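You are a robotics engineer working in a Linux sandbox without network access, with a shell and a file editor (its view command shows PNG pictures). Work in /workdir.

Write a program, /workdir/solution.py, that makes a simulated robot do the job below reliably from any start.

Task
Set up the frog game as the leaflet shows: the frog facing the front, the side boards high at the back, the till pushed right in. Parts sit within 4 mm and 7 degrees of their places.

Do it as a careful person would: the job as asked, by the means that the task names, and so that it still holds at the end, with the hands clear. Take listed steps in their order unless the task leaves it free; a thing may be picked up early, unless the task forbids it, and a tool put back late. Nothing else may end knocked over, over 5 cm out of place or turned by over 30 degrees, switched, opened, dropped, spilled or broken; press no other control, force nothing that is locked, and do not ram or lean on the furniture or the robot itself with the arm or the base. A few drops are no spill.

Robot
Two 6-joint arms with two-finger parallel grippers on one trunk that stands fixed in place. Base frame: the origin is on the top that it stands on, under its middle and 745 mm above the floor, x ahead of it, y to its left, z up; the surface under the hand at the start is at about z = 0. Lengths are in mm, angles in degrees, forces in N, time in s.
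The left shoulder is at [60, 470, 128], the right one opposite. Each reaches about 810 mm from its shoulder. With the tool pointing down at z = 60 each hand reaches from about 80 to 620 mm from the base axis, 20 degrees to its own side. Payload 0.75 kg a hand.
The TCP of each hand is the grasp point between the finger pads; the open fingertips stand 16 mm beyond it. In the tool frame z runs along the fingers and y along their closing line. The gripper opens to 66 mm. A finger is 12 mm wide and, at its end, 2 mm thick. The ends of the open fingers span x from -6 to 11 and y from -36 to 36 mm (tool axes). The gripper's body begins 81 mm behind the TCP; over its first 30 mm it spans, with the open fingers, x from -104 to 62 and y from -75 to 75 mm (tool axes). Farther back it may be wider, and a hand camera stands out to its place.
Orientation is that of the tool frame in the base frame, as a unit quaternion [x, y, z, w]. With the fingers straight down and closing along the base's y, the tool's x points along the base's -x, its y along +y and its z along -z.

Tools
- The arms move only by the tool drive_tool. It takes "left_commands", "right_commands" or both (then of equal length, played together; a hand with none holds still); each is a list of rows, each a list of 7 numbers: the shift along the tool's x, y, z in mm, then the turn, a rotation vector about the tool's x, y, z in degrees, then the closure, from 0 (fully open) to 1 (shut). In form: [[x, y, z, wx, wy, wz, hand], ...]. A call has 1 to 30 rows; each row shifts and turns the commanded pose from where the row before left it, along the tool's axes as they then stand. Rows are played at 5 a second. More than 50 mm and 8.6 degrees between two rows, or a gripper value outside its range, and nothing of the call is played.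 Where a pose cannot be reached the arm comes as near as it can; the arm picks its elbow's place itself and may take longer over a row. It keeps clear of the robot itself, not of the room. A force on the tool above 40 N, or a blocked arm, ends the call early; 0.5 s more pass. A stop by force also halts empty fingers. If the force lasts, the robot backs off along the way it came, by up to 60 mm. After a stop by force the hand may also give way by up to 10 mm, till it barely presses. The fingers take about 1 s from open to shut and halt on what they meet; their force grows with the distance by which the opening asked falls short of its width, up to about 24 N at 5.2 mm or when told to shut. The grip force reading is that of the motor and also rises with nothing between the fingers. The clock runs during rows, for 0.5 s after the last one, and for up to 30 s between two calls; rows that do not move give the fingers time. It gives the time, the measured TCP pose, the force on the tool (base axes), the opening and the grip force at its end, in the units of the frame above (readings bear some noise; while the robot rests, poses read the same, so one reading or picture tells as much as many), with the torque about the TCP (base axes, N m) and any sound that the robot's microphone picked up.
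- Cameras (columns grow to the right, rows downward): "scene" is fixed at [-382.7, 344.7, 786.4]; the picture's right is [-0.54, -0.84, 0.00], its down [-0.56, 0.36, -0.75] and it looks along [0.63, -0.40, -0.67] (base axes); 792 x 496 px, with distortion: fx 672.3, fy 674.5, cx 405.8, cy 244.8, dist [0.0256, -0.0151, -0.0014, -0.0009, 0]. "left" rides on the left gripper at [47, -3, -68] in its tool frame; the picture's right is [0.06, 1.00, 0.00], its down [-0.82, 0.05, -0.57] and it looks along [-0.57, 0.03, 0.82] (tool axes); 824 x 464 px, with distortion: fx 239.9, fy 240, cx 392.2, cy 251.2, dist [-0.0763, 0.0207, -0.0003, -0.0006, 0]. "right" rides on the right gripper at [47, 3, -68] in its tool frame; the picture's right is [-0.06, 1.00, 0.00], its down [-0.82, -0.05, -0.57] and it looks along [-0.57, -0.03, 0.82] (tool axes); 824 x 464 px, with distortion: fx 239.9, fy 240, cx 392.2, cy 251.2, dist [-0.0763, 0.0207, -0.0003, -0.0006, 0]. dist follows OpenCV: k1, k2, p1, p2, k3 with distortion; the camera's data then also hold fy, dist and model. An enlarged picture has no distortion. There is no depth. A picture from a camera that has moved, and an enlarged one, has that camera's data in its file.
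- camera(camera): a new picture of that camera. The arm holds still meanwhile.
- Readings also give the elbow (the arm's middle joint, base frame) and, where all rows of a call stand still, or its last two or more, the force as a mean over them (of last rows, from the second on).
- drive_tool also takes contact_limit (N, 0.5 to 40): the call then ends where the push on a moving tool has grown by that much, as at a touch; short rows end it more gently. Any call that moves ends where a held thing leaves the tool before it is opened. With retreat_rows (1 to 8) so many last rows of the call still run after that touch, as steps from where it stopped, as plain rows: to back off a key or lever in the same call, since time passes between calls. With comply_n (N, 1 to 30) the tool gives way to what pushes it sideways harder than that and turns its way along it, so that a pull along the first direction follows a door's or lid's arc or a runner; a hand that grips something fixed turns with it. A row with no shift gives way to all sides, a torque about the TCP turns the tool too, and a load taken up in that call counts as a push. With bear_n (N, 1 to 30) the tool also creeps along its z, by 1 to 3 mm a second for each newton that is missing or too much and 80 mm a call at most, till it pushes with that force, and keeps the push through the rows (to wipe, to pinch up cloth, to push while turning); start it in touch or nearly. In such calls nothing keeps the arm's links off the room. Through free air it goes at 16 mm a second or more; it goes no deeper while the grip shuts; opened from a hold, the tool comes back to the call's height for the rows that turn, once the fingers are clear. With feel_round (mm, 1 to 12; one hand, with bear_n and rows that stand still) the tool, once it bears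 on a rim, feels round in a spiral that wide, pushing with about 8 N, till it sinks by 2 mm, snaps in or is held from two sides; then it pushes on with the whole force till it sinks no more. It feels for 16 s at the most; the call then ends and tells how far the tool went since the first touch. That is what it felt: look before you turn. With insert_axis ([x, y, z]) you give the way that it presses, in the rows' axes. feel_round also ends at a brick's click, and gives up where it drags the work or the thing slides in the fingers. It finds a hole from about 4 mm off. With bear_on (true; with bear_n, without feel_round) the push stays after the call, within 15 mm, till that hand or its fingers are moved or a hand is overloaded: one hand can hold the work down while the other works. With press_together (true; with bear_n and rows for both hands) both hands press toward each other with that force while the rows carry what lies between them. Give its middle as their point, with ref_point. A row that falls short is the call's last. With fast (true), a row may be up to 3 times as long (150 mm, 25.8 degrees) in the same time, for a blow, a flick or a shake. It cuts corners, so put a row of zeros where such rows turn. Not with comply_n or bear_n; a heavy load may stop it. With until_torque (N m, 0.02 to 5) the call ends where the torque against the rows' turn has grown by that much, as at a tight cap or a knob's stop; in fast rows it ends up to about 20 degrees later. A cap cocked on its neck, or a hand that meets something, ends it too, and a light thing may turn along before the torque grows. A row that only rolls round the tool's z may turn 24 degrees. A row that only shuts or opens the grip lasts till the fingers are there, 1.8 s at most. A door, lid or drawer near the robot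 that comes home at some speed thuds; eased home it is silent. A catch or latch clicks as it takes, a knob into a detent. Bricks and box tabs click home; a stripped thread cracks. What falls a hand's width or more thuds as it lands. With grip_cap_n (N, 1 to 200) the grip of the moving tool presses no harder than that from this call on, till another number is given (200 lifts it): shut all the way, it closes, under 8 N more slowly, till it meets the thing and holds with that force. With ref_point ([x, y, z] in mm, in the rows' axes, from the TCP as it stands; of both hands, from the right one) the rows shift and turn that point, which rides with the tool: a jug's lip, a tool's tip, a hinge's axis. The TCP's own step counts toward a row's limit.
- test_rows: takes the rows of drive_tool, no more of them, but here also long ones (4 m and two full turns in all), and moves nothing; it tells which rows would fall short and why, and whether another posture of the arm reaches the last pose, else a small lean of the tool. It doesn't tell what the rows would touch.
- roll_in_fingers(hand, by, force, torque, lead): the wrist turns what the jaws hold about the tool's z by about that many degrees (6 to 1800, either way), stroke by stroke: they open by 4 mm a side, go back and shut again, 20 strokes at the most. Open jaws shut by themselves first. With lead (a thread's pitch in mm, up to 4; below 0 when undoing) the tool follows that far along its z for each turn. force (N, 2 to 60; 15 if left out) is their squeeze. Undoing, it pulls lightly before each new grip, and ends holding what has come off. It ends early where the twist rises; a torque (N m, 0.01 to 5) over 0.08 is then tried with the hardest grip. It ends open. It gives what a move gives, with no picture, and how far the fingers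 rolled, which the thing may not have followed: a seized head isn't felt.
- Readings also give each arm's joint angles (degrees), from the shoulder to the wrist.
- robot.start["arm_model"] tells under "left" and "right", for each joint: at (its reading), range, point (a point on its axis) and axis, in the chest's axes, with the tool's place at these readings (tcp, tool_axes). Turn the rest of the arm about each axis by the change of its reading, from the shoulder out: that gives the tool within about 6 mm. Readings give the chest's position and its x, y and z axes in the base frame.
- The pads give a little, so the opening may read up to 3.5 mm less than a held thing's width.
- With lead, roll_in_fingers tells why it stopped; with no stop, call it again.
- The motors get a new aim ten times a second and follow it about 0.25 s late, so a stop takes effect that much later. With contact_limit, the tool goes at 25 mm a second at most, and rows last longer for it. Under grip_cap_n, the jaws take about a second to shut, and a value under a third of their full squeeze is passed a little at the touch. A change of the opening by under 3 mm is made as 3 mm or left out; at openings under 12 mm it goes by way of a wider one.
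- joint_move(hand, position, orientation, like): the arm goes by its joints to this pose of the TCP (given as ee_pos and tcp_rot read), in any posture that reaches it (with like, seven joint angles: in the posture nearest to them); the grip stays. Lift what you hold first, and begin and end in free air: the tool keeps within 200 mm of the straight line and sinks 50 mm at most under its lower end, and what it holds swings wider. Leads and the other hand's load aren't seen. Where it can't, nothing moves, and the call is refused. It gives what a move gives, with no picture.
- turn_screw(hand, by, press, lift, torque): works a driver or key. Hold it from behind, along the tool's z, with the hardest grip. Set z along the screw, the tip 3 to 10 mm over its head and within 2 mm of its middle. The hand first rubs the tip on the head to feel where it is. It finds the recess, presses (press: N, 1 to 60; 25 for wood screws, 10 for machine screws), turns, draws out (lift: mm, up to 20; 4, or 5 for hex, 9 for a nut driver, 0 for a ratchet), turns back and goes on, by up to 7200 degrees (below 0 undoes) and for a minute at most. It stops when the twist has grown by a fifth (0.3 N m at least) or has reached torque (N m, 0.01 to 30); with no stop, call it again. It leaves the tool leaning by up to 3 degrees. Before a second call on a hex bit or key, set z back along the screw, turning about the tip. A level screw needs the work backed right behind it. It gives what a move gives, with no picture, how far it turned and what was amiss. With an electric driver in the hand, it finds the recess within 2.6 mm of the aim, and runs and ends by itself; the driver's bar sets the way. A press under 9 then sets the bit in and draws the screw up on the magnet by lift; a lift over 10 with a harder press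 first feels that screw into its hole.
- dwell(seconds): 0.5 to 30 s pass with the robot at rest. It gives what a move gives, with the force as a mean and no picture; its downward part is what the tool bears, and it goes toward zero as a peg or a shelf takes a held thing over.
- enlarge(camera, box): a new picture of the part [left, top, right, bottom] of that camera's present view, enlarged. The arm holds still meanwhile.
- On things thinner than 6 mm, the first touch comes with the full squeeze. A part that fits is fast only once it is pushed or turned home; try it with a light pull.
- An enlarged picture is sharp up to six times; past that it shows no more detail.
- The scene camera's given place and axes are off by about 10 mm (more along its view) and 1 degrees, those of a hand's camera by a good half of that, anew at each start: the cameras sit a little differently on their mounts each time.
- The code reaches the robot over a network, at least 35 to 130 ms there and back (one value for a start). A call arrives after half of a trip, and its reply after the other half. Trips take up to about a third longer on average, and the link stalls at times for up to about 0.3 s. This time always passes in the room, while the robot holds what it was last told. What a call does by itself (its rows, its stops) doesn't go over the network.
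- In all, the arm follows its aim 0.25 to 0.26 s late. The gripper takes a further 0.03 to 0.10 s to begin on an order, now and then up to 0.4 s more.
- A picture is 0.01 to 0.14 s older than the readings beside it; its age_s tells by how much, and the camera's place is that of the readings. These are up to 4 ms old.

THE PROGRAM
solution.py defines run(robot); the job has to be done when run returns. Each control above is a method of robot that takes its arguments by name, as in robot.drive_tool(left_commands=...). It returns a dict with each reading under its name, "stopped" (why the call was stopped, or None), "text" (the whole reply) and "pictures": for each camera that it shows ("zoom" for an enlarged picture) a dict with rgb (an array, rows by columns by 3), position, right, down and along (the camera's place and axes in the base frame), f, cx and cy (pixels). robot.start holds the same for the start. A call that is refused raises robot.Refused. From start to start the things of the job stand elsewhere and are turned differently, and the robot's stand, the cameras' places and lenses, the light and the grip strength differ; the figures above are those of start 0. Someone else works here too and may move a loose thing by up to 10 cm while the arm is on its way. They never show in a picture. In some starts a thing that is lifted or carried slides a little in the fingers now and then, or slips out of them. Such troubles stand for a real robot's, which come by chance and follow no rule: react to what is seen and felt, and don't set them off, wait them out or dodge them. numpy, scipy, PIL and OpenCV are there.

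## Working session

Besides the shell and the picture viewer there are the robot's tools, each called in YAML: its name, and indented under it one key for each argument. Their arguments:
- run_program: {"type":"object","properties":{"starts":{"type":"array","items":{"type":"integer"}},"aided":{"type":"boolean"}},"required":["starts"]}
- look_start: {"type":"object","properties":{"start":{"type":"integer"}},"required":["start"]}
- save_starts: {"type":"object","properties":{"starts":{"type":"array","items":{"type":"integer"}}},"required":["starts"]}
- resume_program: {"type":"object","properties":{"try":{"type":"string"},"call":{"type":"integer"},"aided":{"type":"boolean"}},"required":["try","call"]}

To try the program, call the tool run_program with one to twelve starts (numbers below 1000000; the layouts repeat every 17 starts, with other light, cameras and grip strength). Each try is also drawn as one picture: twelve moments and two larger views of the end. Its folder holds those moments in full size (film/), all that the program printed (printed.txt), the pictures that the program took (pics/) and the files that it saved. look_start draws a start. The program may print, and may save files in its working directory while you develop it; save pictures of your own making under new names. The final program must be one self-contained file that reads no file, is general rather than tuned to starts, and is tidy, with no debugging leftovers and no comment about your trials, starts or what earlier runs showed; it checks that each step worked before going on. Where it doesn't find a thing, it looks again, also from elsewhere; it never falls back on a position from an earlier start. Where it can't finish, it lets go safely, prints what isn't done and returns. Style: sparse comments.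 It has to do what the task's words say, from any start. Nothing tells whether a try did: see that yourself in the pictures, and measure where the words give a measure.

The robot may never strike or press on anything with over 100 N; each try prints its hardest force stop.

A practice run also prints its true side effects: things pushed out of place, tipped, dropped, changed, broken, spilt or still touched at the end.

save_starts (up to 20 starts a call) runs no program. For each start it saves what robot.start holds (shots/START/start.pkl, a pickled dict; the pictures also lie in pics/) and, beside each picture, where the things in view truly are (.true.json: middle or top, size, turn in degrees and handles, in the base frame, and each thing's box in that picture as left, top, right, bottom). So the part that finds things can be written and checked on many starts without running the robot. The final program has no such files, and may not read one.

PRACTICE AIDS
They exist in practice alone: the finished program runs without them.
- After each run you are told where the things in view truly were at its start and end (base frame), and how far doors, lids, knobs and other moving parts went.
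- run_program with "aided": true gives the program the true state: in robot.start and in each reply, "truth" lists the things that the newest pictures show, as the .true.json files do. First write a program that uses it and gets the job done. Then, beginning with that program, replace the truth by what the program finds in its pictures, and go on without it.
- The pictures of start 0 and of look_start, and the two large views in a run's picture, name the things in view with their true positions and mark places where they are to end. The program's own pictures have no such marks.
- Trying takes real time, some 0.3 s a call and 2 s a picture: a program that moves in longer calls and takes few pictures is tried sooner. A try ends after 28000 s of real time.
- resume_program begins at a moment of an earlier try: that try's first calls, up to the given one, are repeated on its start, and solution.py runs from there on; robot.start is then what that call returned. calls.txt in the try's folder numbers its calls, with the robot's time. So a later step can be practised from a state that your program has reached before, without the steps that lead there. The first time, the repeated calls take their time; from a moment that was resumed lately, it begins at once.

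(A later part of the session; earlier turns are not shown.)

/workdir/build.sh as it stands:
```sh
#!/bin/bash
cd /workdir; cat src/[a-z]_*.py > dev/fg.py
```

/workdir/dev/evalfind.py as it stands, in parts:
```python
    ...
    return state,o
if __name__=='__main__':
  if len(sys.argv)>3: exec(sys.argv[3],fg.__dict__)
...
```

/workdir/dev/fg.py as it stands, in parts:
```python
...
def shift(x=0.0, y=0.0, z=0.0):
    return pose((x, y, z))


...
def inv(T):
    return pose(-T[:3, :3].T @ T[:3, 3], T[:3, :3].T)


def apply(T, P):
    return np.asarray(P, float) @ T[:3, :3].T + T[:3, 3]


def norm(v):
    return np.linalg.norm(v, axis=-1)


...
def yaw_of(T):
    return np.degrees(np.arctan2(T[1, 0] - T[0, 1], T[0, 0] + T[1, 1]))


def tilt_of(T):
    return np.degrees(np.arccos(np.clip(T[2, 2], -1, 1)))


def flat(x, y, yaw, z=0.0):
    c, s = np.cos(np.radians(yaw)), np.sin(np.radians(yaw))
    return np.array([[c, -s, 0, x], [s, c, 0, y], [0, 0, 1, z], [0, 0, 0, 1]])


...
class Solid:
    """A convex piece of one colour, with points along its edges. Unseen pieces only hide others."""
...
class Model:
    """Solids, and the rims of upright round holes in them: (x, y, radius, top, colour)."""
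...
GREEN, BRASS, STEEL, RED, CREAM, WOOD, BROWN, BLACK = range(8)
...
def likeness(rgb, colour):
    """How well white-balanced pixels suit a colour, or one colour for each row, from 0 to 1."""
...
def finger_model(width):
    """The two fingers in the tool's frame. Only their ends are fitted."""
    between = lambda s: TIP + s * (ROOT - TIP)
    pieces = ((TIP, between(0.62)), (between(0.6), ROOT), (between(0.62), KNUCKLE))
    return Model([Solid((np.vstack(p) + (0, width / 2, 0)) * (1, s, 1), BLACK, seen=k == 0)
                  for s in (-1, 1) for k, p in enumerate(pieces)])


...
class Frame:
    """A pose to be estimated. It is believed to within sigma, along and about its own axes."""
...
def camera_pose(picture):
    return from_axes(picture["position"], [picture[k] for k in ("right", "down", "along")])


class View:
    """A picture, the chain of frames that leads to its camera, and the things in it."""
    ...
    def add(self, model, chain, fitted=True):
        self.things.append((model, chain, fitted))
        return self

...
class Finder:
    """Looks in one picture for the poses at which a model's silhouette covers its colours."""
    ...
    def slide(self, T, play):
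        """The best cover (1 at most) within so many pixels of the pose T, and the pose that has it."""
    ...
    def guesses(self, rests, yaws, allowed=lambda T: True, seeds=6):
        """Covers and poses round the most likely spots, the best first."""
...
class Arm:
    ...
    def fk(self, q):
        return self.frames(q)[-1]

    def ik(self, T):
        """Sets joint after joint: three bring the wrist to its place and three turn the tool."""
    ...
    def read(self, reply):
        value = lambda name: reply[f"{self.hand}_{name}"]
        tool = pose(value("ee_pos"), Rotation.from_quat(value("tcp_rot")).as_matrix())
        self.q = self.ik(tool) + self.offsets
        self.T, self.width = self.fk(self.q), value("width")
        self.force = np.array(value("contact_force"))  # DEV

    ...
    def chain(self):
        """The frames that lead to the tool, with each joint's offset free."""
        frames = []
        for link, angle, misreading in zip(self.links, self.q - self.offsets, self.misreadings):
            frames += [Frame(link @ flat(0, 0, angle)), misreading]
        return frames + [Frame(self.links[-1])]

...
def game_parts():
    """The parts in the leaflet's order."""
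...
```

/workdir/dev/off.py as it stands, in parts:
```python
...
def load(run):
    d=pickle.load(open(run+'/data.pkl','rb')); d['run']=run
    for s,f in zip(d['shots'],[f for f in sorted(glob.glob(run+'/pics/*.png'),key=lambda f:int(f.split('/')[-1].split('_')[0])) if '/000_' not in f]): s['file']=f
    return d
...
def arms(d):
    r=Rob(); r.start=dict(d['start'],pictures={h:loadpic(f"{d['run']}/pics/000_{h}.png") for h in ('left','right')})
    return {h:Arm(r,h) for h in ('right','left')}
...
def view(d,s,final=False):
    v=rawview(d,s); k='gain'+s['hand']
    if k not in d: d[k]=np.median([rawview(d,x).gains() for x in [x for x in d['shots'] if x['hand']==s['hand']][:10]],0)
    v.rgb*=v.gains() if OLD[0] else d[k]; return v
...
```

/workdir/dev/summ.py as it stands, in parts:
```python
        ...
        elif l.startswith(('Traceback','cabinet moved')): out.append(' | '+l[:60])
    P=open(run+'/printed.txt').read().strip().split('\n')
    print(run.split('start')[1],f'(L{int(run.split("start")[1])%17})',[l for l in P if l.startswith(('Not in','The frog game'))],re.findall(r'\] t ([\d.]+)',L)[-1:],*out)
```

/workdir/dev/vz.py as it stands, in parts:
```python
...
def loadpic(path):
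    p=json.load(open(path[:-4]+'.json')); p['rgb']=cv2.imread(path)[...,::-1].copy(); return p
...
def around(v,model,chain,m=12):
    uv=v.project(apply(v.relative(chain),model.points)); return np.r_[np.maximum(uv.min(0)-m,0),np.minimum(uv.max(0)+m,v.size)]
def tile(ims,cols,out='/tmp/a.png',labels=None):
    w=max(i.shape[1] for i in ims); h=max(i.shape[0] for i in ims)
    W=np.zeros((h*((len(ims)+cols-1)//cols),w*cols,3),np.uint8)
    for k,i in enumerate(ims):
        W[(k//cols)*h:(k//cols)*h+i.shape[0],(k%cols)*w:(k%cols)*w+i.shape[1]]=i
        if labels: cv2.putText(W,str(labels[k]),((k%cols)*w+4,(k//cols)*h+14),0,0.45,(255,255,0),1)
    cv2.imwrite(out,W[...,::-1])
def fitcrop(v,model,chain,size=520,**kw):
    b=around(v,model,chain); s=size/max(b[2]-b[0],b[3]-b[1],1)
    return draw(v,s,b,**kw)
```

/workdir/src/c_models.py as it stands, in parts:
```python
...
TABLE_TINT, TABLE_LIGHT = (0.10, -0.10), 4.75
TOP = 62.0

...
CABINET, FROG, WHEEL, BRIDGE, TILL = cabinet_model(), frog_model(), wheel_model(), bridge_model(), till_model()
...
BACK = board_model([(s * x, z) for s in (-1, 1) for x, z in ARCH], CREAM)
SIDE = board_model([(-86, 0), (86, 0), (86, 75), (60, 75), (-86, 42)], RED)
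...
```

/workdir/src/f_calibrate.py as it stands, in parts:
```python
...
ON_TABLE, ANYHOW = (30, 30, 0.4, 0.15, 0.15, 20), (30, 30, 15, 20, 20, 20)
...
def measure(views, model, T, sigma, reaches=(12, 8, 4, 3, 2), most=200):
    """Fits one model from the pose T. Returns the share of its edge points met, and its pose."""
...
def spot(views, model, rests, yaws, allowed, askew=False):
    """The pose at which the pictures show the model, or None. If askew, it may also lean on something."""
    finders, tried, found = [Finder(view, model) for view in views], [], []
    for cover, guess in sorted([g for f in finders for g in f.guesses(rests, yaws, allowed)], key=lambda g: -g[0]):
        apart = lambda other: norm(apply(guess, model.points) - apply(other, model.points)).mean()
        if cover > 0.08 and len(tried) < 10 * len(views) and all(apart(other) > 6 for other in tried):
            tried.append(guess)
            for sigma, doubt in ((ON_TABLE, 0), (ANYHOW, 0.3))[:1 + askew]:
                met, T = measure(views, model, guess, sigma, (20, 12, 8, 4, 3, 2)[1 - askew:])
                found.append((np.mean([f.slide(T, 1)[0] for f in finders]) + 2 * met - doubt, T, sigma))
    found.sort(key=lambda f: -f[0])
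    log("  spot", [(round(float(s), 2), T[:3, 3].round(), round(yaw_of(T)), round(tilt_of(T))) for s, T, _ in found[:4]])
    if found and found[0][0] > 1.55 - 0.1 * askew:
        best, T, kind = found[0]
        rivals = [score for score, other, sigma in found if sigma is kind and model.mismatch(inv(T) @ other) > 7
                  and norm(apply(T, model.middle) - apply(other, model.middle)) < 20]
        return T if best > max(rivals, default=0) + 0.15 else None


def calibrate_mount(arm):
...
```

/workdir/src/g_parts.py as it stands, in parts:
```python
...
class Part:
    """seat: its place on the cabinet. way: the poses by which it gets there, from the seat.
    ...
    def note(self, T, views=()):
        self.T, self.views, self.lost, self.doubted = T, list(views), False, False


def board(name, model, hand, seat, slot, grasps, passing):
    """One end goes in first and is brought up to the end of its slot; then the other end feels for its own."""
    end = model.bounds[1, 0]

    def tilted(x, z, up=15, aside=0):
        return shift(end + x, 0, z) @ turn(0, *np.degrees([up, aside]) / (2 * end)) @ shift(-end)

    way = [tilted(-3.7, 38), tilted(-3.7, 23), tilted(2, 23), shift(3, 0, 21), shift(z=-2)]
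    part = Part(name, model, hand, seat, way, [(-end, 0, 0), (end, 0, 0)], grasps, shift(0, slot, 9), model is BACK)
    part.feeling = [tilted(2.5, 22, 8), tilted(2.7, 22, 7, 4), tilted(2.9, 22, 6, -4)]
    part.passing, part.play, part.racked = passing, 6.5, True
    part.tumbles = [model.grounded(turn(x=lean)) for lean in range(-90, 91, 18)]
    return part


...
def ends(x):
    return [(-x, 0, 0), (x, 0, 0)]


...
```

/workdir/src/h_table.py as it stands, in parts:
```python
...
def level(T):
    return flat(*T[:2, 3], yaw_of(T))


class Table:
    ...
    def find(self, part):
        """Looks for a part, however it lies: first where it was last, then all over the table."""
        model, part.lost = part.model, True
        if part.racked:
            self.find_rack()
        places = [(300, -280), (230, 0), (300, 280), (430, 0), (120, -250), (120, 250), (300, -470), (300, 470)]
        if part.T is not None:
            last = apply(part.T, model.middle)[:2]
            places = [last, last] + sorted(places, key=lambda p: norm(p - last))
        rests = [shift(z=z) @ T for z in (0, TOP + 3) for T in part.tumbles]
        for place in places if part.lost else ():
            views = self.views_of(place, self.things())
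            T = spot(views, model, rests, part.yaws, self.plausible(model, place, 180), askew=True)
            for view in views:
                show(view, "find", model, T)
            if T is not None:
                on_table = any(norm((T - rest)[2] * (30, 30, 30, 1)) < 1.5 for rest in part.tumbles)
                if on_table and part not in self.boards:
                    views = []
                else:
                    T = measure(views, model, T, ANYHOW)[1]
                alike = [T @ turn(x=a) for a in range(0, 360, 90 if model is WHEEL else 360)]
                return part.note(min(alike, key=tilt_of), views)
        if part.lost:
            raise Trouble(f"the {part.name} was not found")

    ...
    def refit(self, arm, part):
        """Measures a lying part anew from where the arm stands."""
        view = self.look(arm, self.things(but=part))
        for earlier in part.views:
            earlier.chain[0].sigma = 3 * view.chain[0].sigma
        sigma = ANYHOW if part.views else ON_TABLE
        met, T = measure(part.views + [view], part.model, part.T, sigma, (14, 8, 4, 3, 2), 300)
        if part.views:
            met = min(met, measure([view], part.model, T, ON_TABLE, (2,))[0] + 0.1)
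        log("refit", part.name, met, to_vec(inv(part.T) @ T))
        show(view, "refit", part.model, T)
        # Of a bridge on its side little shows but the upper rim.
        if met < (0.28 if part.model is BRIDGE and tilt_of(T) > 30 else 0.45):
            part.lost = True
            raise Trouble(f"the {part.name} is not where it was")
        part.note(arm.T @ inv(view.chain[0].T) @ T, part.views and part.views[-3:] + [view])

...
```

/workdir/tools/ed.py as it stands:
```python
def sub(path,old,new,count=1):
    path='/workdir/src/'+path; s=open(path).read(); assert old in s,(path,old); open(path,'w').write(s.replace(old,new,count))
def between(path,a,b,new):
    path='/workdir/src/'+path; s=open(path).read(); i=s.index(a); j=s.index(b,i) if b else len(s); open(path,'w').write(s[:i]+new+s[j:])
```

```bash
cd /workdir && sed -n 48,66p src/f_calibrate.py; cat > dev/rk.py <<'E'
from off import *
d=load('/workdir/runs/036_start813'); A=arms(d); arm=A['left']; nominal=arm.mount.T.copy()
R='/workdir/runs/035_start813/pics/'
s0=[s for s in d['shots'] if s['hand']=='left'][0]; view(d,s0)
def V(n):
    p=loadpic(R+f'{n}_left.png'); q=arm.ik(camera_pose(p)@inv(nominal))+d['offsets']['left']
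    v=View(p,[Frame(arm.fk(q),(.7,.15)),Frame(d['mounts']['left'])]); v.add(finger_model(40),v.chain[:1],False); v.rgb*=d['gainleft']; return v
if __name__=='__main__':
    parts=game_parts(); boards=parts[5:7]
    model=Model([Solid(apply(p.rest,p.model.points),p.model.solid_colours[0]) for p in boards[::-1]])
    ims=[]
    for n in (404,410,415,419,424):
        v=V(n); F=[]; m0=fg.measure
        def meas(*a,**k):
            r=m0(*a,**k); F.append(r); return r
        fg.measure=meas; fg.log=print
        T=spot([v],model,[np.eye(4)],range(0,360,10),lambda T: norm(T[:2,3]-(380,300))<200); fg.measure=m0
        f=Finder(v,model)
        print(n,T is not None,[(round(m,2),round(f.slide(t,1)[0],2),t[:2,3].round(),round(yaw_of(t))) for m,t in sorted(F,key=lambda f:-f[0])[:3]])
        if F:
            t=max(F,key=lambda f:f[0])[1]; v.add(model,[Frame(t)]); im=fitcrop(v,model,[Frame(t)],400); ims.append(im)
            b=around(v,model,[Frame(t)]).astype(int); L=(likeness(v.rgb,RED)*255).astype(np.uint8)[b[1]:b[3],b[0]:b[2]]
            ims.append(np.repeat(cv2.resize(L,im.shape[1::-1])[...,None],3,2))
    tile(ims,4)
E
cd dev && python rk.py
```

```text
                found.append((np.mean([f.slide(T, 1)[0] for f in finders]) + 2 * met - doubt, T, sigma))
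    found.sort(key=lambda f: -f[0])
    log("  spot", [(round(float(s), 2), T[:3, 3].round(), round(yaw_of(T)), round(tilt_of(T))) for s, T, _ in found[:4]])
    if found and found[0][0] > 1.55 - 0.1 * askew:
        best, T, kind = found[0]
        rivals = [score for score, other, sigma in found if sigma is kind and model.mismatch(inv(T) @ other) > 7
                  and norm(apply(T, model.middle) - apply(other, model.middle)) < 20]
        return T if best > max(rivals, default=0) + 0.15 else None


def calibrate_mount(arm):
    """Finds where the camera really sits, from the fingers in its pictures."""
    views = []
    for yaw, enough in ((0, 0.75), (60, 0.65), (-60, 0.5)):
        arm.go(arm.berth @ turn(z=yaw))
        for opening in (10, 30, OPEN):
            arm.grip(opening)
            view = arm.look()
            view.chain, view.things = [arm.mount], [(finger_model(arm.width), [], True)]
  spot []
404 False []
  spot [(1.47, array([395., 301.,  -0.]), -24, 0), (1.45, array([395., 301.,  -0.]), -24, 0), (0.94, array([426., 342.,   0.]), 161, 0), (0.66, array([426., 351.,   0.]), 153, 0)]
410 False [(np.float64(0.66), np.float32(0.16), array([395., 301.]), -24), (np.float64(0.65), np.float32(0.16), array([395., 301.]), -24), (np.float64(0.43), np.float32(0.08), array([426., 342.]), 161)]
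  spot [(1.55, array([414., 339.,  -0.]), 157, 0)]
415 True [(np.float64(0.59), np.float32(0.38), array([414., 339.]), 157)]
  spot []
419 False []
  spot [(1.09, array([429., 333.,  -0.]), 159, 0)]
424 False [(np.float64(0.44), np.float32(0.22), array([429., 333.]), 159)]
```

View /tmp/a.png

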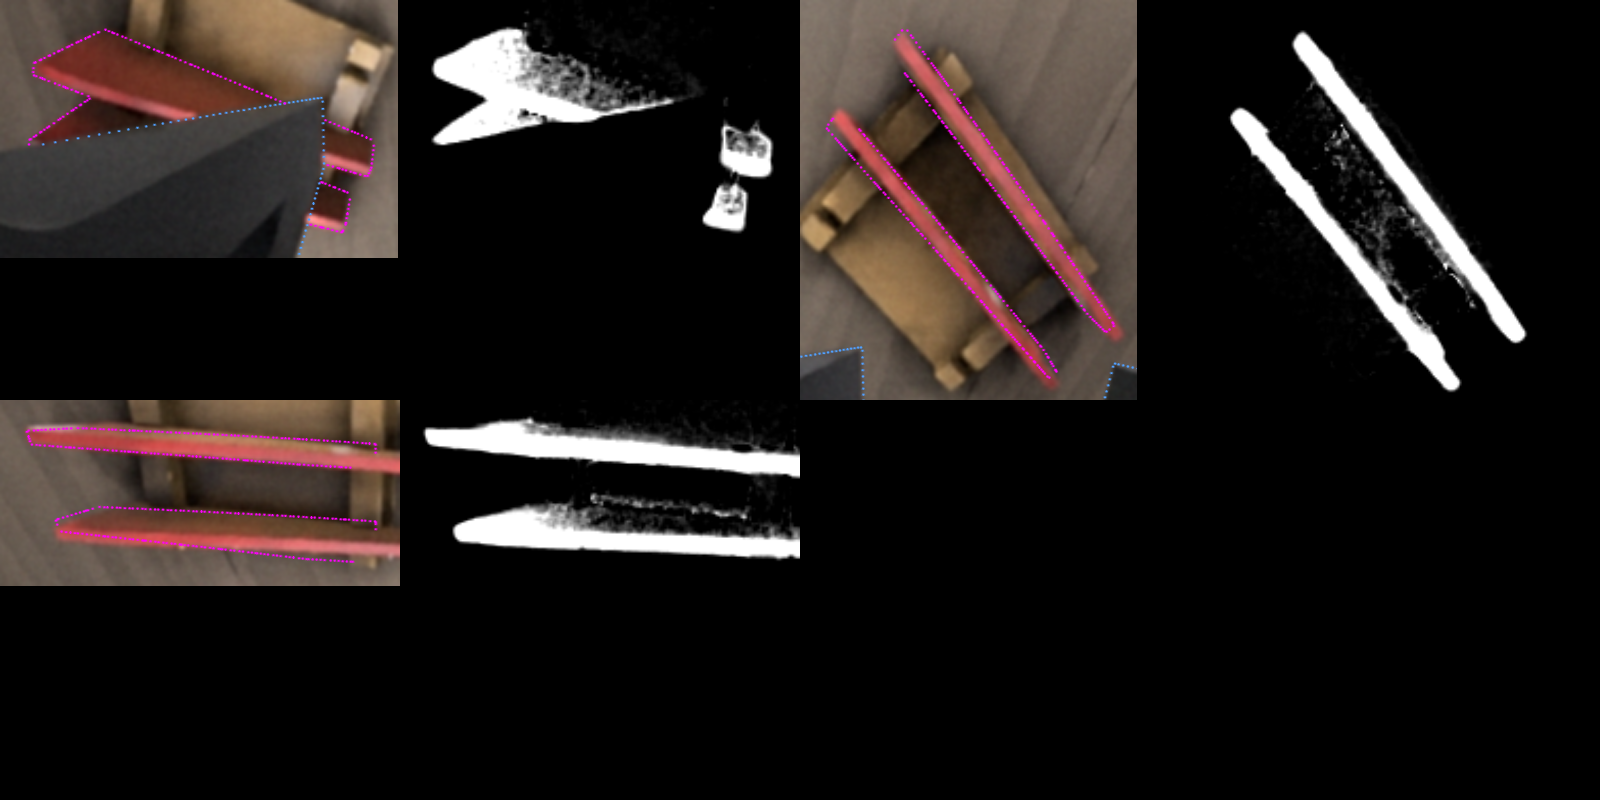

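```bash
cd /workdir/dev && cat > rkstat.py <<'E'
import glob,pickle,re,numpy as np,collections
mv=[];mets=collections.defaultdict(list);tr=collections.Counter()
for run in sorted(glob.glob('/workdir/runs/0[23][0-9]_*')):
    try: d=pickle.load(open(run+'/data.pkl','rb')); L=open(run+'/log.txt').read()
    except Exception: continue
    if int(run.split('/')[-1][:3])<24: continue
    P=[(s['n'],*t['centre'][:2],t['yaw']) for s in d['shots'] for t in (s['truth'] or []) if 'board rest' in t['name']]
    if P:
        P=np.array(P); D=np.c_[np.hypot(*(P[:,1:3]-P[0,1:3]).T),abs((P[:,3]-P[0,3]+180)%360-180)]
        mv.append(D.max(0))
        if D[:,0].max()>4: print(run[-12:],D.max(0).round(1),P[np.argmax(D[:,0]>4),0])
    for m in re.finditer(r'^refit (.*?) ([01]\.\d+)',L,re.M): mets[m[1]].append(float(m[2]))
    for m in re.finditer(r'^TROUBLE (.*not where it was)',L,re.M):
        if run.split('/')[-1][:3] not in('032','033'): tr[m[1]]+=1
mv=np.array(mv); print(len(mv),np.percentile(mv,[50,90,97],axis=0).round(1))
for k,v in mets.items(): print(k,len(v),np.sort(v)[:14],np.median(v))
print(tr)
E
python rkstat.py
```

```text
026_start517 [5.1 1. ] 445.0
030_start519 [4.2 0. ] 467.0
032_start548 [7.1 4. ] 1436.0
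73 [[1.  0. ]
 [2.2 1. ]
 [4.2 1. ]]
frog 191 [0.   0.   0.02 0.03 0.07 0.38 0.45 0.5  0.51 0.52 0.53 0.53 0.54 0.54] 0.7
paddle wheel 107 [0.   0.   0.   0.62 0.66 0.66 0.7  0.71 0.72 0.73 0.73 0.73 0.73 0.73] 0.8
left bridge 210 [0.   0.05 0.1  0.21 0.23 0.26 0.27 0.32 0.33 0.38 0.39 0.39 0.42 0.42] 0.77
right bridge 236 [0.16 0.17 0.22 0.28 0.29 0.33 0.33 0.34 0.35 0.36 0.36 0.37 0.37 0.37] 0.81
back board 120 [0.59 0.61 0.63 0.65 0.66 0.83 0.86 0.86 0.87 0.88 0.89 0.89 0.89 0.9 ] 0.95
right side board 122 [0.57 0.65 0.82 0.85 0.85 0.86 0.86 0.86 0.87 0.87 0.88 0.88 0.88 0.89] 0.95
left side board 169 [0.11 0.14 0.56 0.58 0.61 0.77 0.8  0.84 0.85 0.85 0.86 0.87 0.88 0.88] 0.95
till 202 [0.02 0.04 0.34 0.4  0.46 0.48 0.51 0.76 0.77 0.77 0.77 0.77 0.78 0.79] 0.85
Counter({'the frog is not where it was': 4, 'the till is not where it was': 4, 'the paddle wheel is not where it was': 3, 'the right bridge is not where it was': 1})
```

```bash
cd /workdir && for r in 02[3-9] 030 031 034 035 036; do for f in runs/${r}_*/printed.txt; do grep -H "slipped" $f; done; done 2>/dev/null | sed 's/runs\///; s/\/printed.txt//; s/ has slipped.*//' | awk -F: '{a[$1]=a[$1] "|" $2} END{for(k in a) print k,a[k]}' | sort; ls -d runs/02[3-9]_* runs/03[01456]_* | wc -l; grep -l "back board has slipped" runs/*/printed.txt runs/*/log.txt 2>/dev/null; grep -l "side board has slipped" runs/*/printed.txt runs/*/log.txt 2>/dev/null
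```

```text
86
```

```bash
cd /workdir && for s in 815 816 817 822 823; do echo $s; cat runs/035_start$s/printed.txt; done; for r in 02[3-9] 030 031 034 036; do for f in runs/${r}_*/log.txt; do awk -v f=$f '/^=====/{cur=$0} /^TROUBLE/{print f, cur, $0}' $f; done; done 2>/dev/null | sed 's/runs\///; s/\/log.txt//; s/===== //' | cut -c1-170 | grep -v "not where it was" | head -90
```

```text
815
the left arm was stopped: stopped in row 6 (left hand): the held thing left the tool; the commanded pose is now the measured one
The frog game is set up.
816
the left arm was stopped: stopped in row 6 (left hand): the held thing left the tool; the commanded pose is now the measured one
The frog game is set up.
817
the right arm was stopped: stopped in row 8 (right hand): the held thing left the tool; the commanded pose is now the measured one
The frog game is set up.
822
the right arm was stopped: out of reach
the left bridge is not where it should be
The frog game is set up.
823
the right arm was stopped: stopped in row 14 (right hand): the held thing left the tool; the commanded pose is now the measured one
The frog game is set up.
023_start501 till TROUBLE the right arm was stopped: stopped in row 8 (right hand): the held thing left the tool; the commanded pose is now the measured one
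023_start502 left side board TROUBLE the left side board does not go in
023_start503 right side board TROUBLE the right side board does not go in
023_start503 right side board TROUBLE the right side board does not go in
023_start503 right side board TROUBLE the right side board does not go in
023_start503 right side board TROUBLE the right side board does not go in
023_start503 right side board TROUBLE the right side board does not go in
023_start503 till TROUBLE the till does not go in
023_start506 right side board TROUBLE the right side board does not go in
023_start506 right side board TROUBLE the right side board does not go in
023_start506 right side board TROUBLE the right side board does not go in
023_start507 left bridge TROUBLE the left bridge is not where it should be
023_start507 right bridge TROUBLE the right bridge does not go in
023_start507 right bridge TROUBLE2 the left arm does not reach
023_start507 right bridge TROUBLE2 the left arm does not reach
023_start507 right bridge TROUBLE2 the left arm does not reach
023_start509 back board TROUBLE the back board does not go in
023_start509 back board TROUBLE the back board does not go in
023_start509 back board TROUBLE the back board does not go in
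023_start509 till TROUBLE the right arm has no free way
023_start509 till TROUBLE the right arm has no free way
024_start514 right side board TROUBLE the right side board does not go in
024_start514 till TROUBLE the left arm has no free way
024_start514 till TROUBLE2 the left arm has no free way
024_start514 till TROUBLE2 the left arm has no free way
024_start514 till TROUBLE2 the left arm has no free way
024_start514 till TROUBLE the left arm has no free way
024_start514 till TROUBLE2 the left arm has no free way
024_start514 till TROUBLE2 the left arm has no free way
024_start514 till TROUBLE2 the left arm has no free way
024_start515 till TROUBLE the till does not go in
024_start520 till TROUBLE the till does not go in
024_start520 till TROUBLE the right arm was stopped: stopped in row 8 (right hand): the held thing left the tool; the commanded pose is now the measured one
024_start520 till TROUBLE the till does not go in
024_start520 till TROUBLE the right arm was stopped: stopped in row 7 (right hand): the held thing left the tool; the commanded pose is now the measured one
024_start520 till TROUBLE the till does not go in
024_start520 till TROUBLE the till does not go in
024_start520 till TROUBLE the till does not go in
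024_start520 till TROUBLE the till does not go in
024_start520 till TROUBLE the till does not go in
024_start520 till TROUBLE the till does not go in
024_start520 till TROUBLE the till does not go in
024_start520 till TROUBLE the till does not go in
024_start529 right side board TROUBLE the right side board does not go in
024_start531 till TROUBLE the right arm was stopped: stopped in row 7 (right hand): the held thing left the tool; the commanded pose is now the measured one
024_start532 back board TROUBLE the left arm was stopped: stopped in row 6 (left hand): the held thing left the tool; the commanded pose is now the measured one
024_start532 till TROUBLE the till does not go in
024_start533 paddle wheel TROUBLE the right arm was stopped: out of reach
026_start515 till TROUBLE the till is not where it should be
026_start516 paddle wheel TROUBLE the right arm was stopped: out of reach
026_start517 left bridge TROUBLE the right arm does not reach
026_start518 right side board TROUBLE the left arm was stopped: stopped in row 7 (left hand): the held thing left the tool; the commanded pose is now the measured one
026_start519 till TROUBLE the left arm was stopped: out of reach
026_start519 till TROUBLE2 the left arm was stopped: out of reach
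026_start519 till TROUBLE2 the left arm was stopped: out of reach
026_start519 till TROUBLE2 the left arm was stopped: out of reach
026_start519 till TROUBLE the left arm was stopped: out of reach
026_start519 till TROUBLE2 the left arm was stopped: out of reach
026_start519 till TROUBLE2 the left arm was stopped: out of reach
026_start519 till TROUBLE2 the left arm was stopped: out of reach
026_start519 till TROUBLE the left arm was stopped: out of reach
026_start519 till TROUBLE2 the left arm was stopped: out of reach
026_start519 till TROUBLE2 the left arm was stopped: out of reach
026_start519 till TROUBLE2 the left arm was stopped: out of reach
026_start519 till TROUBLE the left arm was stopped: out of reach
026_start519 till TROUBLE2 the left arm was stopped: out of reach
026_start519 till TROUBLE2 the left arm was stopped: out of reach
026_start519 till TROUBLE2 the left arm was stopped: out of reach
026_start519 till TROUBLE the left arm was stopped: out of reach
026_start519 till TROUBLE2 the left arm was stopped: out of reach
026_start519 till TROUBLE2 the left arm was stopped: out of reach
026_start519 till TROUBLE2 the left arm was stopped: out of reach
026_start529 left bridge TROUBLE the left bridge is not where it should be
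026_start529 left bridge TROUBLE the left bridge is not where it should be
026_start532 till TROUBLE the till does not go in
026_start533 paddle wheel TROUBLE the right arm was stopped: out of reach
030_start516 paddle wheel TROUBLE the right arm was stopped: out of reach
030_start528 right side board TROUBLE the right side board does not go in
030_start532 till TROUBLE the right arm was stopped: stopped in row 9 (right hand): the held thing left the tool; the commanded pose is now the measured one
030_start546 right side board TROUBLE the right side board does not go in
030_start546 left side board TROUBLE the left arm was stopped: stopped in row 7 (left hand): the held thing left the tool; the commanded pose is now the measured one
031_start518 right side board TROUBLE the left arm was stopped: stopped in row 6 (left hand): the held thing left the tool; the commanded pose is now the measured one
031_start518 right side board TROUBLE the left arm was stopped: stopped in row 7 (left hand): the held thing left the tool; the commanded pose is now the measured one
031_start518 right side board TROUBLE regrasp
031_start518 right side board TROUBLE regrasp
031_start518 right side board TROUBLE regrasp
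031_start518 right side board TROUBLE regrasp
031_start518 right side board TROUBLE regrasp
031_start519 right side board TROUBLE regrasp
031_start519 right side board TROUBLE regrasp
```

```bash
cd /workdir/dev && cat > slipstat.py <<'E'
import glob,pickle,re,numpy as np
for run in sorted(glob.glob('/workdir/runs/0[23][0-9]_*')):
    try: L=open(run+'/log.txt').read().split('\n')
    except Exception: continue
    cur=''
    for i,l in enumerate(L):
        if l.startswith('====='): cur=l[6:]
        if l.startswith('STOP') and 'held thing left' in l and 'board' in cur:
            n=int(l.split()[1]); d=pickle.load(open(run+'/data.pkl','rb'))
            print(run[-12:],cur,n)
            for s in [s for s in d['shots'] if s['n']<n][-1:]+[s for s in d['shots'] if s['n']>n][:1]:
                print('   ',s['n'],[(t['name'][:7],np.round(t['centre']).tolist(),round(t['yaw']),round(t['tilt'])) for t in s['truth'] or [] if 'board' in t['name'] and t['centre'][1]>170])
            for x in L[i+1:i+40]:
                if x.startswith(('  spot','plan','refit','grasp off','TROUBLE')): print('      ',re.sub(r'array|\s+',' ',x)[:150])
                if x.startswith('grasp off'): break
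E
python slipstat.py
```

```text
022_start396 left side board 364
    360 [('sloping', [231.0, 308.0, 46.0], -30, 0), ('board r', [210.0, 271.0, 12.0], -120, 0)]
    375 [('sloping', [229.0, 311.0, 46.0], -31, 0), ('board r', [211.0, 273.0, 12.0], -120, 0)]
       TROUBLE the left arm was stopped: stopped in row 7 (left hand): the held thing left the tool; the commanded pose is now the measured one
        spot [(2.5,  ([213., 277.])), (1.73,  ([275., 338.]))]
       plan left side board 0.91 [0. 0. 0.] 6
       refit left side board 0.96 [-1.11 -1.79 -0.07 0.09 0. -0.09]
       refit left side board 0.96 [ 0.57 -0.03 -0.02 -0.01 0.01 -0.05]
       grasp off [ 0.7 -1.05 0.59 -0.03 -0.22 -0.11] width 5.0
024_start532 back board 253
    249 [('arched ', [187.0, 233.0, 66.0], -31, 0), ('sloping', [230.0, 305.0, 46.0], -31, 0), ('sloping', [209.0, 269.0, 46.0], -31, 0), ('board r', [209.0, 269.0, 12.0], -121, 0)]
    263 [('arched ', [186.0, 234.0, 66.0], -31, 0), ('sloping', [231.0, 305.0, 46.0], -31, 0), ('sloping', [209.0, 269.0, 46.0], -31, 0), ('board r', [209.0, 269.0, 12.0], -121, 0)]
       TROUBLE the left arm was stopped: stopped in row 6 (left hand): the held thing left the tool; the commanded pose is now the measured one
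        spot [(2.08,  ([192., 235., 8.]), 148, 0), (1.16,  ([184., 214., -2.]), 147, 17)]
       plan back board 4.65 left [ -2.49 0. 104.18] [ -15.69 -0. -179.32] 6
       refit back board 0.95 [ 0.02 0.15 -0.15 0.02 -0.02 0.1 ]
       refit back board 0.95 [-0.23 0. 0.08 -0.06 0.1 -0.15]
       grasp off [ 0.42 0.13 -0.33 -0.12 -0.02 0.48] width 5.2
026_start518 right side board 322
    318 [('sloping', [248.0, 252.0, 46.0], -14, 0), ('sloping', [239.0, 212.0, 46.0], -14, 0), ('board r', [239.0, 212.0, 12.0], -104, 0)]
    331 [('sloping', [248.0, 252.0, 46.0], -14, 0), ('sloping', [250.0, 209.0, 46.0], -14, 0), ('board r', [239.0, 212.0, 12.0], -104, 0)]
       TROUBLE the left arm was stopped: stopped in row 7 (left hand): the held thing left the tool; the commanded pose is now the measured one
        spot [(1.96,  ([255., 209., 8.]), -14, 0), (1.94,  ([255., 209., 8.]), -14, 0), (1.44,  ([276., 202., 13.]), 166, 24), (1.44,  ([276., 202., 13.]), 1
       plan right side board 125.34 left [67.69 0. 63.17] [ 0. 15. 0.] 6
       refit right side board 0.86 [ 0.44 -0.19 0.87 -0.19 -0.04 0.07]
       refit right side board 0.82 [ 2.04 2.85 -3.83 2.24 -0.02 0.44]
       grasp off [-1.25 -0.38 -1.57 0.11 -0.35 -0.03] width 4.9
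030_start546 left side board 640
    636 [('sloping', [370.0, 320.0, 46.0], -20, 0), ('board r', [356.0, 281.0, 12.0], -110, 0)]
    651 [('sloping', [369.0, 321.0, 46.0], -20, 0), ('board r', [356.0, 281.0, 12.0], -110, 0)]
       TROUBLE the left arm was stopped: stopped in row 7 (left hand): the held thing left the tool; the commanded pose is now the measured one
        spot [(2.57,  ([373., 321., 4.]), -20, 0), (2.57,  ([373., 321., 4.]), -20, 0), (2.57,  ([373., 321., 4.]), -20, 0), (1.93,  ([394., 315., 10.]), 160
       plan left side board 0.93 left [11. 0. 51.] [0. 0. 0.] 6
       refit left side board 0.95 [-0.08 -0.73 0.85 -0.01 0.31 -0.17]
       refit left side board 0.97 [0.33 0.08 0.09 0. 0.29 0.05]
       grasp off [ 0.11 -0.86 1.11 0.21 0.12 0.05] width 4.8
031_start518 right side board 170
    166 [('sloping', [248.0, 252.0, 46.0], -14, 0), ('sloping', [239.0, 212.0, 46.0], -14, 0), ('board r', [239.0, 212.0, 12.0], -104, 0)]
    181 [('sloping', [248.0, 252.0, 46.0], -14, 0), ('sloping', [249.0, 209.0, 46.0], -13, 0), ('board r', [239.0, 212.0, 12.0], -104, 0)]
       TROUBLE the left arm was stopped: stopped in row 6 (left hand): the held thing left the tool; the commanded pose is now the measured one
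        spot [(2.04,  ([254., 209., 8.]), -14, 0), (1.5,  ([275., 203., 13.]), 166, 25), (1.38,  ([246., 187., -3.]), -18, 34), (1.08,  ([287., 177., 6.]), 1
       plan right side board 126.56 left [67.69 0. 63.17] [ 0. 15. 0.] 6
       refit right side board 0.91 [ 0.77 -0.47 0.42 -0.28 -0.1 0.05]
       refit right side board 0.93 [ 0.1 0.12 0.05 0.01 -0. 0.07]
       grasp off [ 0.57 -0.13 -0.03 0.26 -0.17 0.26] width 4.9
031_start518 right side board 196
    192 [('sloping', [248.0, 252.0, 46.0], -14, 0), ('sloping', [249.0, 209.0, 46.0], -13, 0), ('board r', [239.0, 212.0, 12.0], -104, 0)]
    208 [('sloping', [248.0, 253.0, 46.0], -13, 0), ('sloping', [254.0, 208.0, 46.0], -13, 0), ('board r', [239.0, 212.0, 12.0], -103, 0)]
       TROUBLE the left arm was stopped: stopped in row 7 (left hand): the held thing left the tool; the commanded pose is now the measured one
        spot [(2.03,  ([259., 208., 9.]), -14, 0), (1.57,  ([278., 201., 15.]), 166, 25), (1.52,  ([261., 203., 48.]), -16, 20), (1.5,  ([262., 202., 47.]), 
       plan right side board 125.27 left [67.69 0. 63.17] [ 0. 15. 0.] 6
       refit right side board 0.86 [ 0.76 0.23 0.57 -0.08 -0.18 0.04]
       refit right side board 0.89 [ 0.02 -0.16 -0.33 -0.03 0.03 0.04]
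       grasp off [-1.11 -1.37 -0.94 0.12 0.02 -0.1 ] width 4.9
031_start520 right side board 160
    156 [('sloping', [288.0, 281.0, 46.0], 35, 0), ('sloping', [312.0, 247.0, 46.0], 35, 0), ('board r', [312.0, 247.0, 12.0], -55, 0)]
    171 [('sloping', [287.0, 281.0, 46.0], 35, 0), ('sloping', [325.0, 257.0, 46.0], 35, 0), ('board r', [312.0, 247.0, 12.0], -55, 0)]
       TROUBLE the left arm was stopped: stopped in row 7 (left hand): the held thing left the tool; the commanded pose is now the measured one
        spot [(1.31,  ([591., 430., 12.]), 119, 13), (1.3,  ([591., 429., 13.]), 117, 12), (1.28,  ([592., 431., 12.]), 119, 13), (1.22,  ([600., 436., 12.])
        spot [(2.0,  ([325., 255., 8.]), 35, 0), (1.59,  ([343., 267., 13.]), -145, 24), (1.08,  ([341., 255., 9.]), 33, 9), (0.79,  ([585., 464., 1.]), -180
       plan right side board 126.15 left [67.69 0. 63.17] [ 0. 15. 0.] 6
       refit right side board 0.86 [ 0.53 0.06 0.96 -0.22 -0.13 -0.06]
       refit right side board 0.9 [ 0.13 0.25 -0.21 0.25 -0.03 0.12]
       grasp off [ 0.69 -0.49 0.01 -0.26 0.06 0.19] width 4.8
033_start550 left side board 684
    680 [('arched ', [306.0, 236.0, 66.0], -10, 0), ('sloping', [370.0, 520.0, 3.0], -147, 90), ('sloping', [313.0, 277.0, 46.0], -10, 0), ('board r', [313.0, 277.0, 12.0], -100, 0)]
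    696 [('arched ', [306.0, 236.0, 66.0], -10, 0), ('sloping', [371.0, 521.0, 3.0], -147, 90), ('sloping', [313.0, 277.0, 46.0], -10, 0), ('board r', [313.0, 277.0, 12.0], -100, 0)]
       TROUBLE the left arm was stopped: stopped in row 7 (left hand): the held thing left the tool; the commanded pose is now the measured one
        spot [(2.66,  ([396., 495., 3.]), -147, 90), (2.58,  ([396., 494., -3.]), -147, 85), (2.58,  ([396., 495., -3.]), -147, 85), (2.58,  ([396., 494., -3
       plan left side board 148.83 left [-19.02 12. 28.33] [89.9 -5.03 5.03] 56
       refit left side board 0.96 [-0.09 3.17 -0.05 3.8 -0.08 -0.37]
       refit left side board 0.96 [ 0.26 0.03 0.08 0.49 0.01 -0.17]
       grasp off [-0.78 0.57 0.99 -0.12 -0.24 -0.48] width 56.0
034_start808 back board 311
    307 [('arched ', [392.0, 219.0, 66.0], 36, 0), ('sloping', [343.0, 287.0, 46.0], 36, 0), ('sloping', [368.0, 253.0, 46.0], 36, 0), ('board r', [368.0, 253.0, 12.0], -54, 0)]
    322 [('arched ', [390.0, 218.0, 66.0], 36, 0), ('sloping', [343.0, 287.0, 46.0], 36, 0), ('sloping', [367.0, 254.0, 46.0], 36, 0), ('board r', [367.0, 253.0, 12.0], -54, 0)]
       TROUBLE the left arm was stopped: stopped in row 6 (left hand): the held thing left the tool; the commanded pose is now the measured one
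        spot [(2.11,  ([389., 217., 0.]), 36, 0), (2.11,  ([389., 217., 0.]), 36, 0), (1.83,  ([389., 216., 8.]), 36, 0), (1.83,  ([389., 216., 8.]), 36, 0)]
       plan back board 8.18 left [ 3.98 0. 103.17] [ 0. 20. 0.] 6
       refit back board 0.94 [-0.06 0.73 0.14 0.18 0.05 -0.04]
       refit back board 0.89 [ 0.1 -0.36 -0.11 -0.08 -0.02 -0.04]
       grasp off [ 1. -0.79 -0.02 0.33 0.13 -0.08] width 5.3
034_start809 back board 277
    273 [('arched ', [336.0, 212.0, 66.0], 35, 0), ('sloping', [288.0, 281.0, 46.0], 35, 0), ('sloping', [312.0, 247.0, 46.0], 35, 0), ('board r', [312.0, 247.0, 12.0], -55, 0)]
    289 [('arched ', [334.0, 212.0, 66.0], 35, 0), ('sloping', [288.0, 281.0, 46.0], 35, 0), ('sloping', [312.0, 247.0, 46.0], 35, 0), ('board r', [312.0, 247.0, 12.0], -55, 0)]
       TROUBLE the left arm was stopped: stopped in row 7 (left hand): the held thing left the tool; the commanded pose is now the measured one
        spot [(2.24,  ([334., 211., 0.]), 35, 0), (2.24,  ([334., 211., 0.]), 35, 0), (1.95,  ([335., 210., 9.]), 35, 0), (1.94,  ([335., 210., 9.]), 35, 0)]
       plan back board 7.43 left [ -1.66 0. 105.22] [ -31.26 -0. -177.27] 6
       refit back board 0.92 [-0.07 -0.03 0.2 0.06 0.07 0.04]
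       refit back board 0.93 [0.06 0.11 0.02 0.01 0.02 0.04]
       grasp off [-1.51 -0.71 1.19 -0.01 0.1 -0.05] width 5.3
```

```bash
cd /workdir && cat > /tmp/e.py <<'E'
from ed import *
sub('src/h_table.py','''                    T = measure(views, model, T, ANYHOW)[1]
                alike''','''                    T = measure(views, model, T, ANYHOW)[1]
                if part.in_slot(T):
                    T, views = measure(views, model, shift(z=RACK_FLOOR) @ level(T), ON_TABLE)[1], []
                alike''')
sub('src/h_table.py','''        # Of a bridge on its side little shows but the upper rim.
        if met < (0.28 if part.model is BRIDGE and tilt_of(T) > 30 else 0.45):''','''        # Of a bridge on its side, and of a glossy board in the rack, little shows but the upper rim.
        if met < (0.28 if part.in_slot(T) or part.model is BRIDGE and tilt_of(T) > 30 else 0.45):''')
sub('src/g_parts.py','''        self.T, self.views, self.lost, self.doubted = T, list(views), False, False
''','''        self.T, self.views, self.lost, self.doubted = T, list(views), False, False

    def in_slot(self, T):
        """Whether this is a board and, at the pose T, stands in the rack."""
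        return self.model in (BACK, SIDE) and tilt_of(T) < 8 and abs(T[2, 3] - RACK_FLOOR) < 6
''')
sub('src/g_parts.py','''    part = Part(name, model, hand, seat, way, [(-end, 0, 0), (end, 0, 0)], grasps, shift(0, slot, 9), model is BACK)''','''    part = Part(name, model, hand, seat, way, ends(end), grasps, shift(0, slot, RACK_FLOOR), model is BACK)''')
sub('src/c_models.py','TOP = 62.0','TOP, RACK_FLOOR = 62.0, 9.0')
between('src/f_calibrate.py','''    finders, tried, found = [Finder''','''    found.sort(''','''    finders, tried, found = [Finder(view, model) for view in views], [], []

    def rate(guess):
        for sigma, doubt in ((ON_TABLE, 0), (ANYHOW, 0.3))[:1 + askew]:
            met, T = measure(views, model, guess, sigma, (20, 12, 8, 4, 3, 2)[1 - askew:])
            found.append((np.mean([f.slide(T, 1)[0] for f in finders]) + 2 * met - doubt, T, sigma))

    for cover, guess in sorted([g for f in finders for g in f.guesses(rests, yaws, allowed)], key=lambda g: -g[0]):
        apart = lambda other: norm(apply(guess, model.points) - apply(other, model.points)).mean()
        if cover > 0.08 and len(tried) < 10 * len(views) and all(apart(other) > 6 for other in tried):
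            tried.append(guess)
            rate(guess)
    if found:
        T = max(found, key=lambda f: f[0])[1]
        x, y, _ = apply(T, model.middle)
        rate(flat(x, y, 180) @ shift(-x, -y) @ T)
''')
E
cat tools/ed.py; PYTHONPATH=tools python /tmp/e.py && sed -n 38,68p src/f_calibrate.py && ./build.sh && cd dev && python rk.py
```

```text
def sub(path,old,new,count=1):
    path='/workdir/src/'+path; s=open(path).read(); assert old in s,(path,old); open(path,'w').write(s.replace(old,new,count))
def between(path,a,b,new):
    path='/workdir/src/'+path; s=open(path).read(); i=s.index(a); j=s.index(b,i) if b else len(s); open(path,'w').write(s[:i]+new+s[j:])Traceback (most recent call last):
  File "/tmp/e.py", line 2, in <module>
    sub('src/h_table.py','''                    T = measure(views, model, T, ANYHOW)[1]
    ~~~^^^^^^^^^^^^^^^^^^^^^^^^^^^^^^^^^^^^^^^^^^^^^^^^^^^^^^^^^^^^^^^^^^^^^^^^^^^^^^^^
                    alike''','''                    T = measure(views, model, T, ANYHOW)[1]
                    ^^^^^^^^^^^^^^^^^^^^^^^^^^^^^^^^^^^^^^^^^^^^^^^^^^^^^^^^^^^^^^^^^^^^^^^
                    if part.in_slot(T):
                    ^^^^^^^^^^^^^^^^^^^
                        T, views = measure(views, model, shift(z=RACK_FLOOR) @ level(T), ON_TABLE)[1], []
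                        ^^^^^^^^^^^^^^^^^^^^^^^^^^^^^^^^^^^^^^^^^^^^^^^^^^^^^^^^^^^^^^^^^^^^^^^^^^^^^^^^^
                    alike''')
                    ^^^^^^^^^
  File "/workdir/tools/ed.py", line 2, in sub
    path='/workdir/src/'+path; s=open(path).read(); assert old in s,(path,old); open(path,'w').write(s.replace(old,new,count))
                                 ~~~~^^^^^^
FileNotFoundError: [Errno 2] No such file or directory: '/workdir/src/src/h_table.py'
```

```bash
cd /workdir && sed -i "s#'src/#'#; s/^    if found:$/    if found and not askew:/" /tmp/e.py && PYTHONPATH=tools python /tmp/e.py && sed -n 38,68p src/f_calibrate.py && ./build.sh && cd dev && python rk.py; cat surv.py
```

```text
def spot(views, model, rests, yaws, allowed, askew=False):
    """The pose at which the pictures show the model, or None. If askew, it may also lean on something."""
    finders, tried, found = [Finder(view, model) for view in views], [], []

    def rate(guess):
        for sigma, doubt in ((ON_TABLE, 0), (ANYHOW, 0.3))[:1 + askew]:
            met, T = measure(views, model, guess, sigma, (20, 12, 8, 4, 3, 2)[1 - askew:])
            found.append((np.mean([f.slide(T, 1)[0] for f in finders]) + 2 * met - doubt, T, sigma))

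    for cover, guess in sorted([g for f in finders for g in f.guesses(rests, yaws, allowed)], key=lambda g: -g[0]):
        apart = lambda other: norm(apply(guess, model.points) - apply(other, model.points)).mean()
        if cover > 0.08 and len(tried) < 10 * len(views) and all(apart(other) > 6 for other in tried):
            tried.append(guess)
            rate(guess)
    if found and not askew:
        T = max(found, key=lambda f: f[0])[1]
        x, y, _ = apply(T, model.middle)
        rate(flat(x, y, 180) @ shift(-x, -y) @ T)
    found.sort(key=lambda f: -f[0])
    log("  spot", [(round(float(s), 2), T[:3, 3].round(), round(yaw_of(T)), round(tilt_of(T))) for s, T, _ in found[:4]])
    if found and found[0][0] > 1.55 - 0.1 * askew:
        best, T, kind = found[0]
        rivals = [score for score, other, sigma in found if sigma is kind and model.mismatch(inv(T) @ other) > 7
                  and norm(apply(T, model.middle) - apply(other, model.middle)) < 20]
        return T if best > max(rivals, default=0) + 0.15 else None


def calibrate_mount(arm):
    """Finds where the camera really sits, from the fingers in its pictures."""
    views = []
  spot []
404 False []
  spot [(1.47, array([395., 301.,  -0.]), -24, 0), (1.45, array([395., 301.,  -0.]), -24, 0), (0.94, array([426., 342.,   0.]), 161, 0), (0.89, array([413., 340.,  -0.]), 156, 0)]
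410 False [(np.float64(0.66), np.float32(0.16), array([395., 301.]), -24), (np.float64(0.65), np.float32(0.16), array([395., 301.]), -24), (np.float64(0.43), np.float32(0.03), array([413., 340.]), 156)]
  spot [(2.16, array([392., 302.,  -0.]), -24, 0), (1.55, array([414., 339.,  -0.]), 157, 0)]
415 True [(np.float64(0.85), np.float32(0.47), array([392., 302.]), -24), (np.float64(0.59), np.float32(0.38), array([414., 339.]), 157)]
  spot []
419 False []
  spot [(1.99, array([393., 302.,  -0.]), -24, 0), (1.09, array([429., 333.,  -0.]), 159, 0)]
424 True [(np.float64(0.81), np.float32(0.36), array([393., 302.]), -24), (np.float64(0.44), np.float32(0.23), array([429., 333.]), 159)]
"""offline check of spot() on survey views"""
from off import *
import time,re
R=[]; fg.log=lambda *a:R.append(a)
runs=sorted(glob.glob('/workdir/runs/02[02]_*'))
MOD={'frog':(FROG,np.eye(4),360),'wheel':(WHEEL,shift(z=14.5),180),'bridge':(BRIDGE,np.eye(4),180),'till':(TILL,np.eye(4),360)}
for run in runs[int(sys.argv[1])::2]:
    d=load(run); L=open(run+'/log.txt').read().split('=====')[0]
    for n in map(int,re.findall(r'\[ (\d+) survey',L)[:2]):
        sh=[x for x in d['shots'] if x['n']==n][0]; v=view(d,sh)
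        tr={}
        for x in d['shots']:
            if x['n']<=n+12:
                for t in x['truth']: tr[(t['name'],tuple(t['centre']))]=t
        tr=list(tr.values()); c=[t for t in tr if 'cabinet' in t['name']][0]
        _,C=measure([v],CABINET,flat(*c['centre'][:2],c['yaw']),ON_TABLE,(20,12,8,4,2))
        v.add(CABINET,[Frame(C)],False).add(MAST,[],False)
        lf=find_leaflet(v)
        if lf is not None: v.add(LEAFLET,[Frame(lf)],False)
        TT=truths(dict(truth=tr,C=C)); out=[]; t0=time.time()
        for name in ('frog','wheel','bridge','bridge','till'):
            m,rest,sym=MOD[name]
            T=spot([v],m,[rest],range(0,sym,15),lambda T:-50<T[0,3]<600 and abs(T[1,3])<600 and CABINET.distance(apply(inv(C)@T,m.middle)[None]*(1,1,0))>5,ON_TABLE)
            f=R[-1][1]
            if T is None: out.append(f"{name}:--{f[0][0] if f else ''}"); continue
            v.add(m,[Frame(T)],False)
            t=min([x[2] for x in TT if x[1] is m],key=lambda U:norm(U[:2,3]-T[:2,3]))
            e=norm(t[:2,3]-T[:2,3]); a=abs((yaw_of(T)-yaw_of(t)+sym/2)%sym-sym/2)
            alt=[s for s,p,y,_ in f if abs((y-f[0][2]+sym/2)%sym-sym/2)>20 and norm(p-f[0][1])<100]
            out.append(f"{name}:{f[0][0]}/{alt[0] if alt else ''}"+(f" BAD({e:.0f},{a:.0f})" if e>10 or a>8 else ''))
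        print(run[-3:],n,round(time.time()-t0),*out,flush=True)
```

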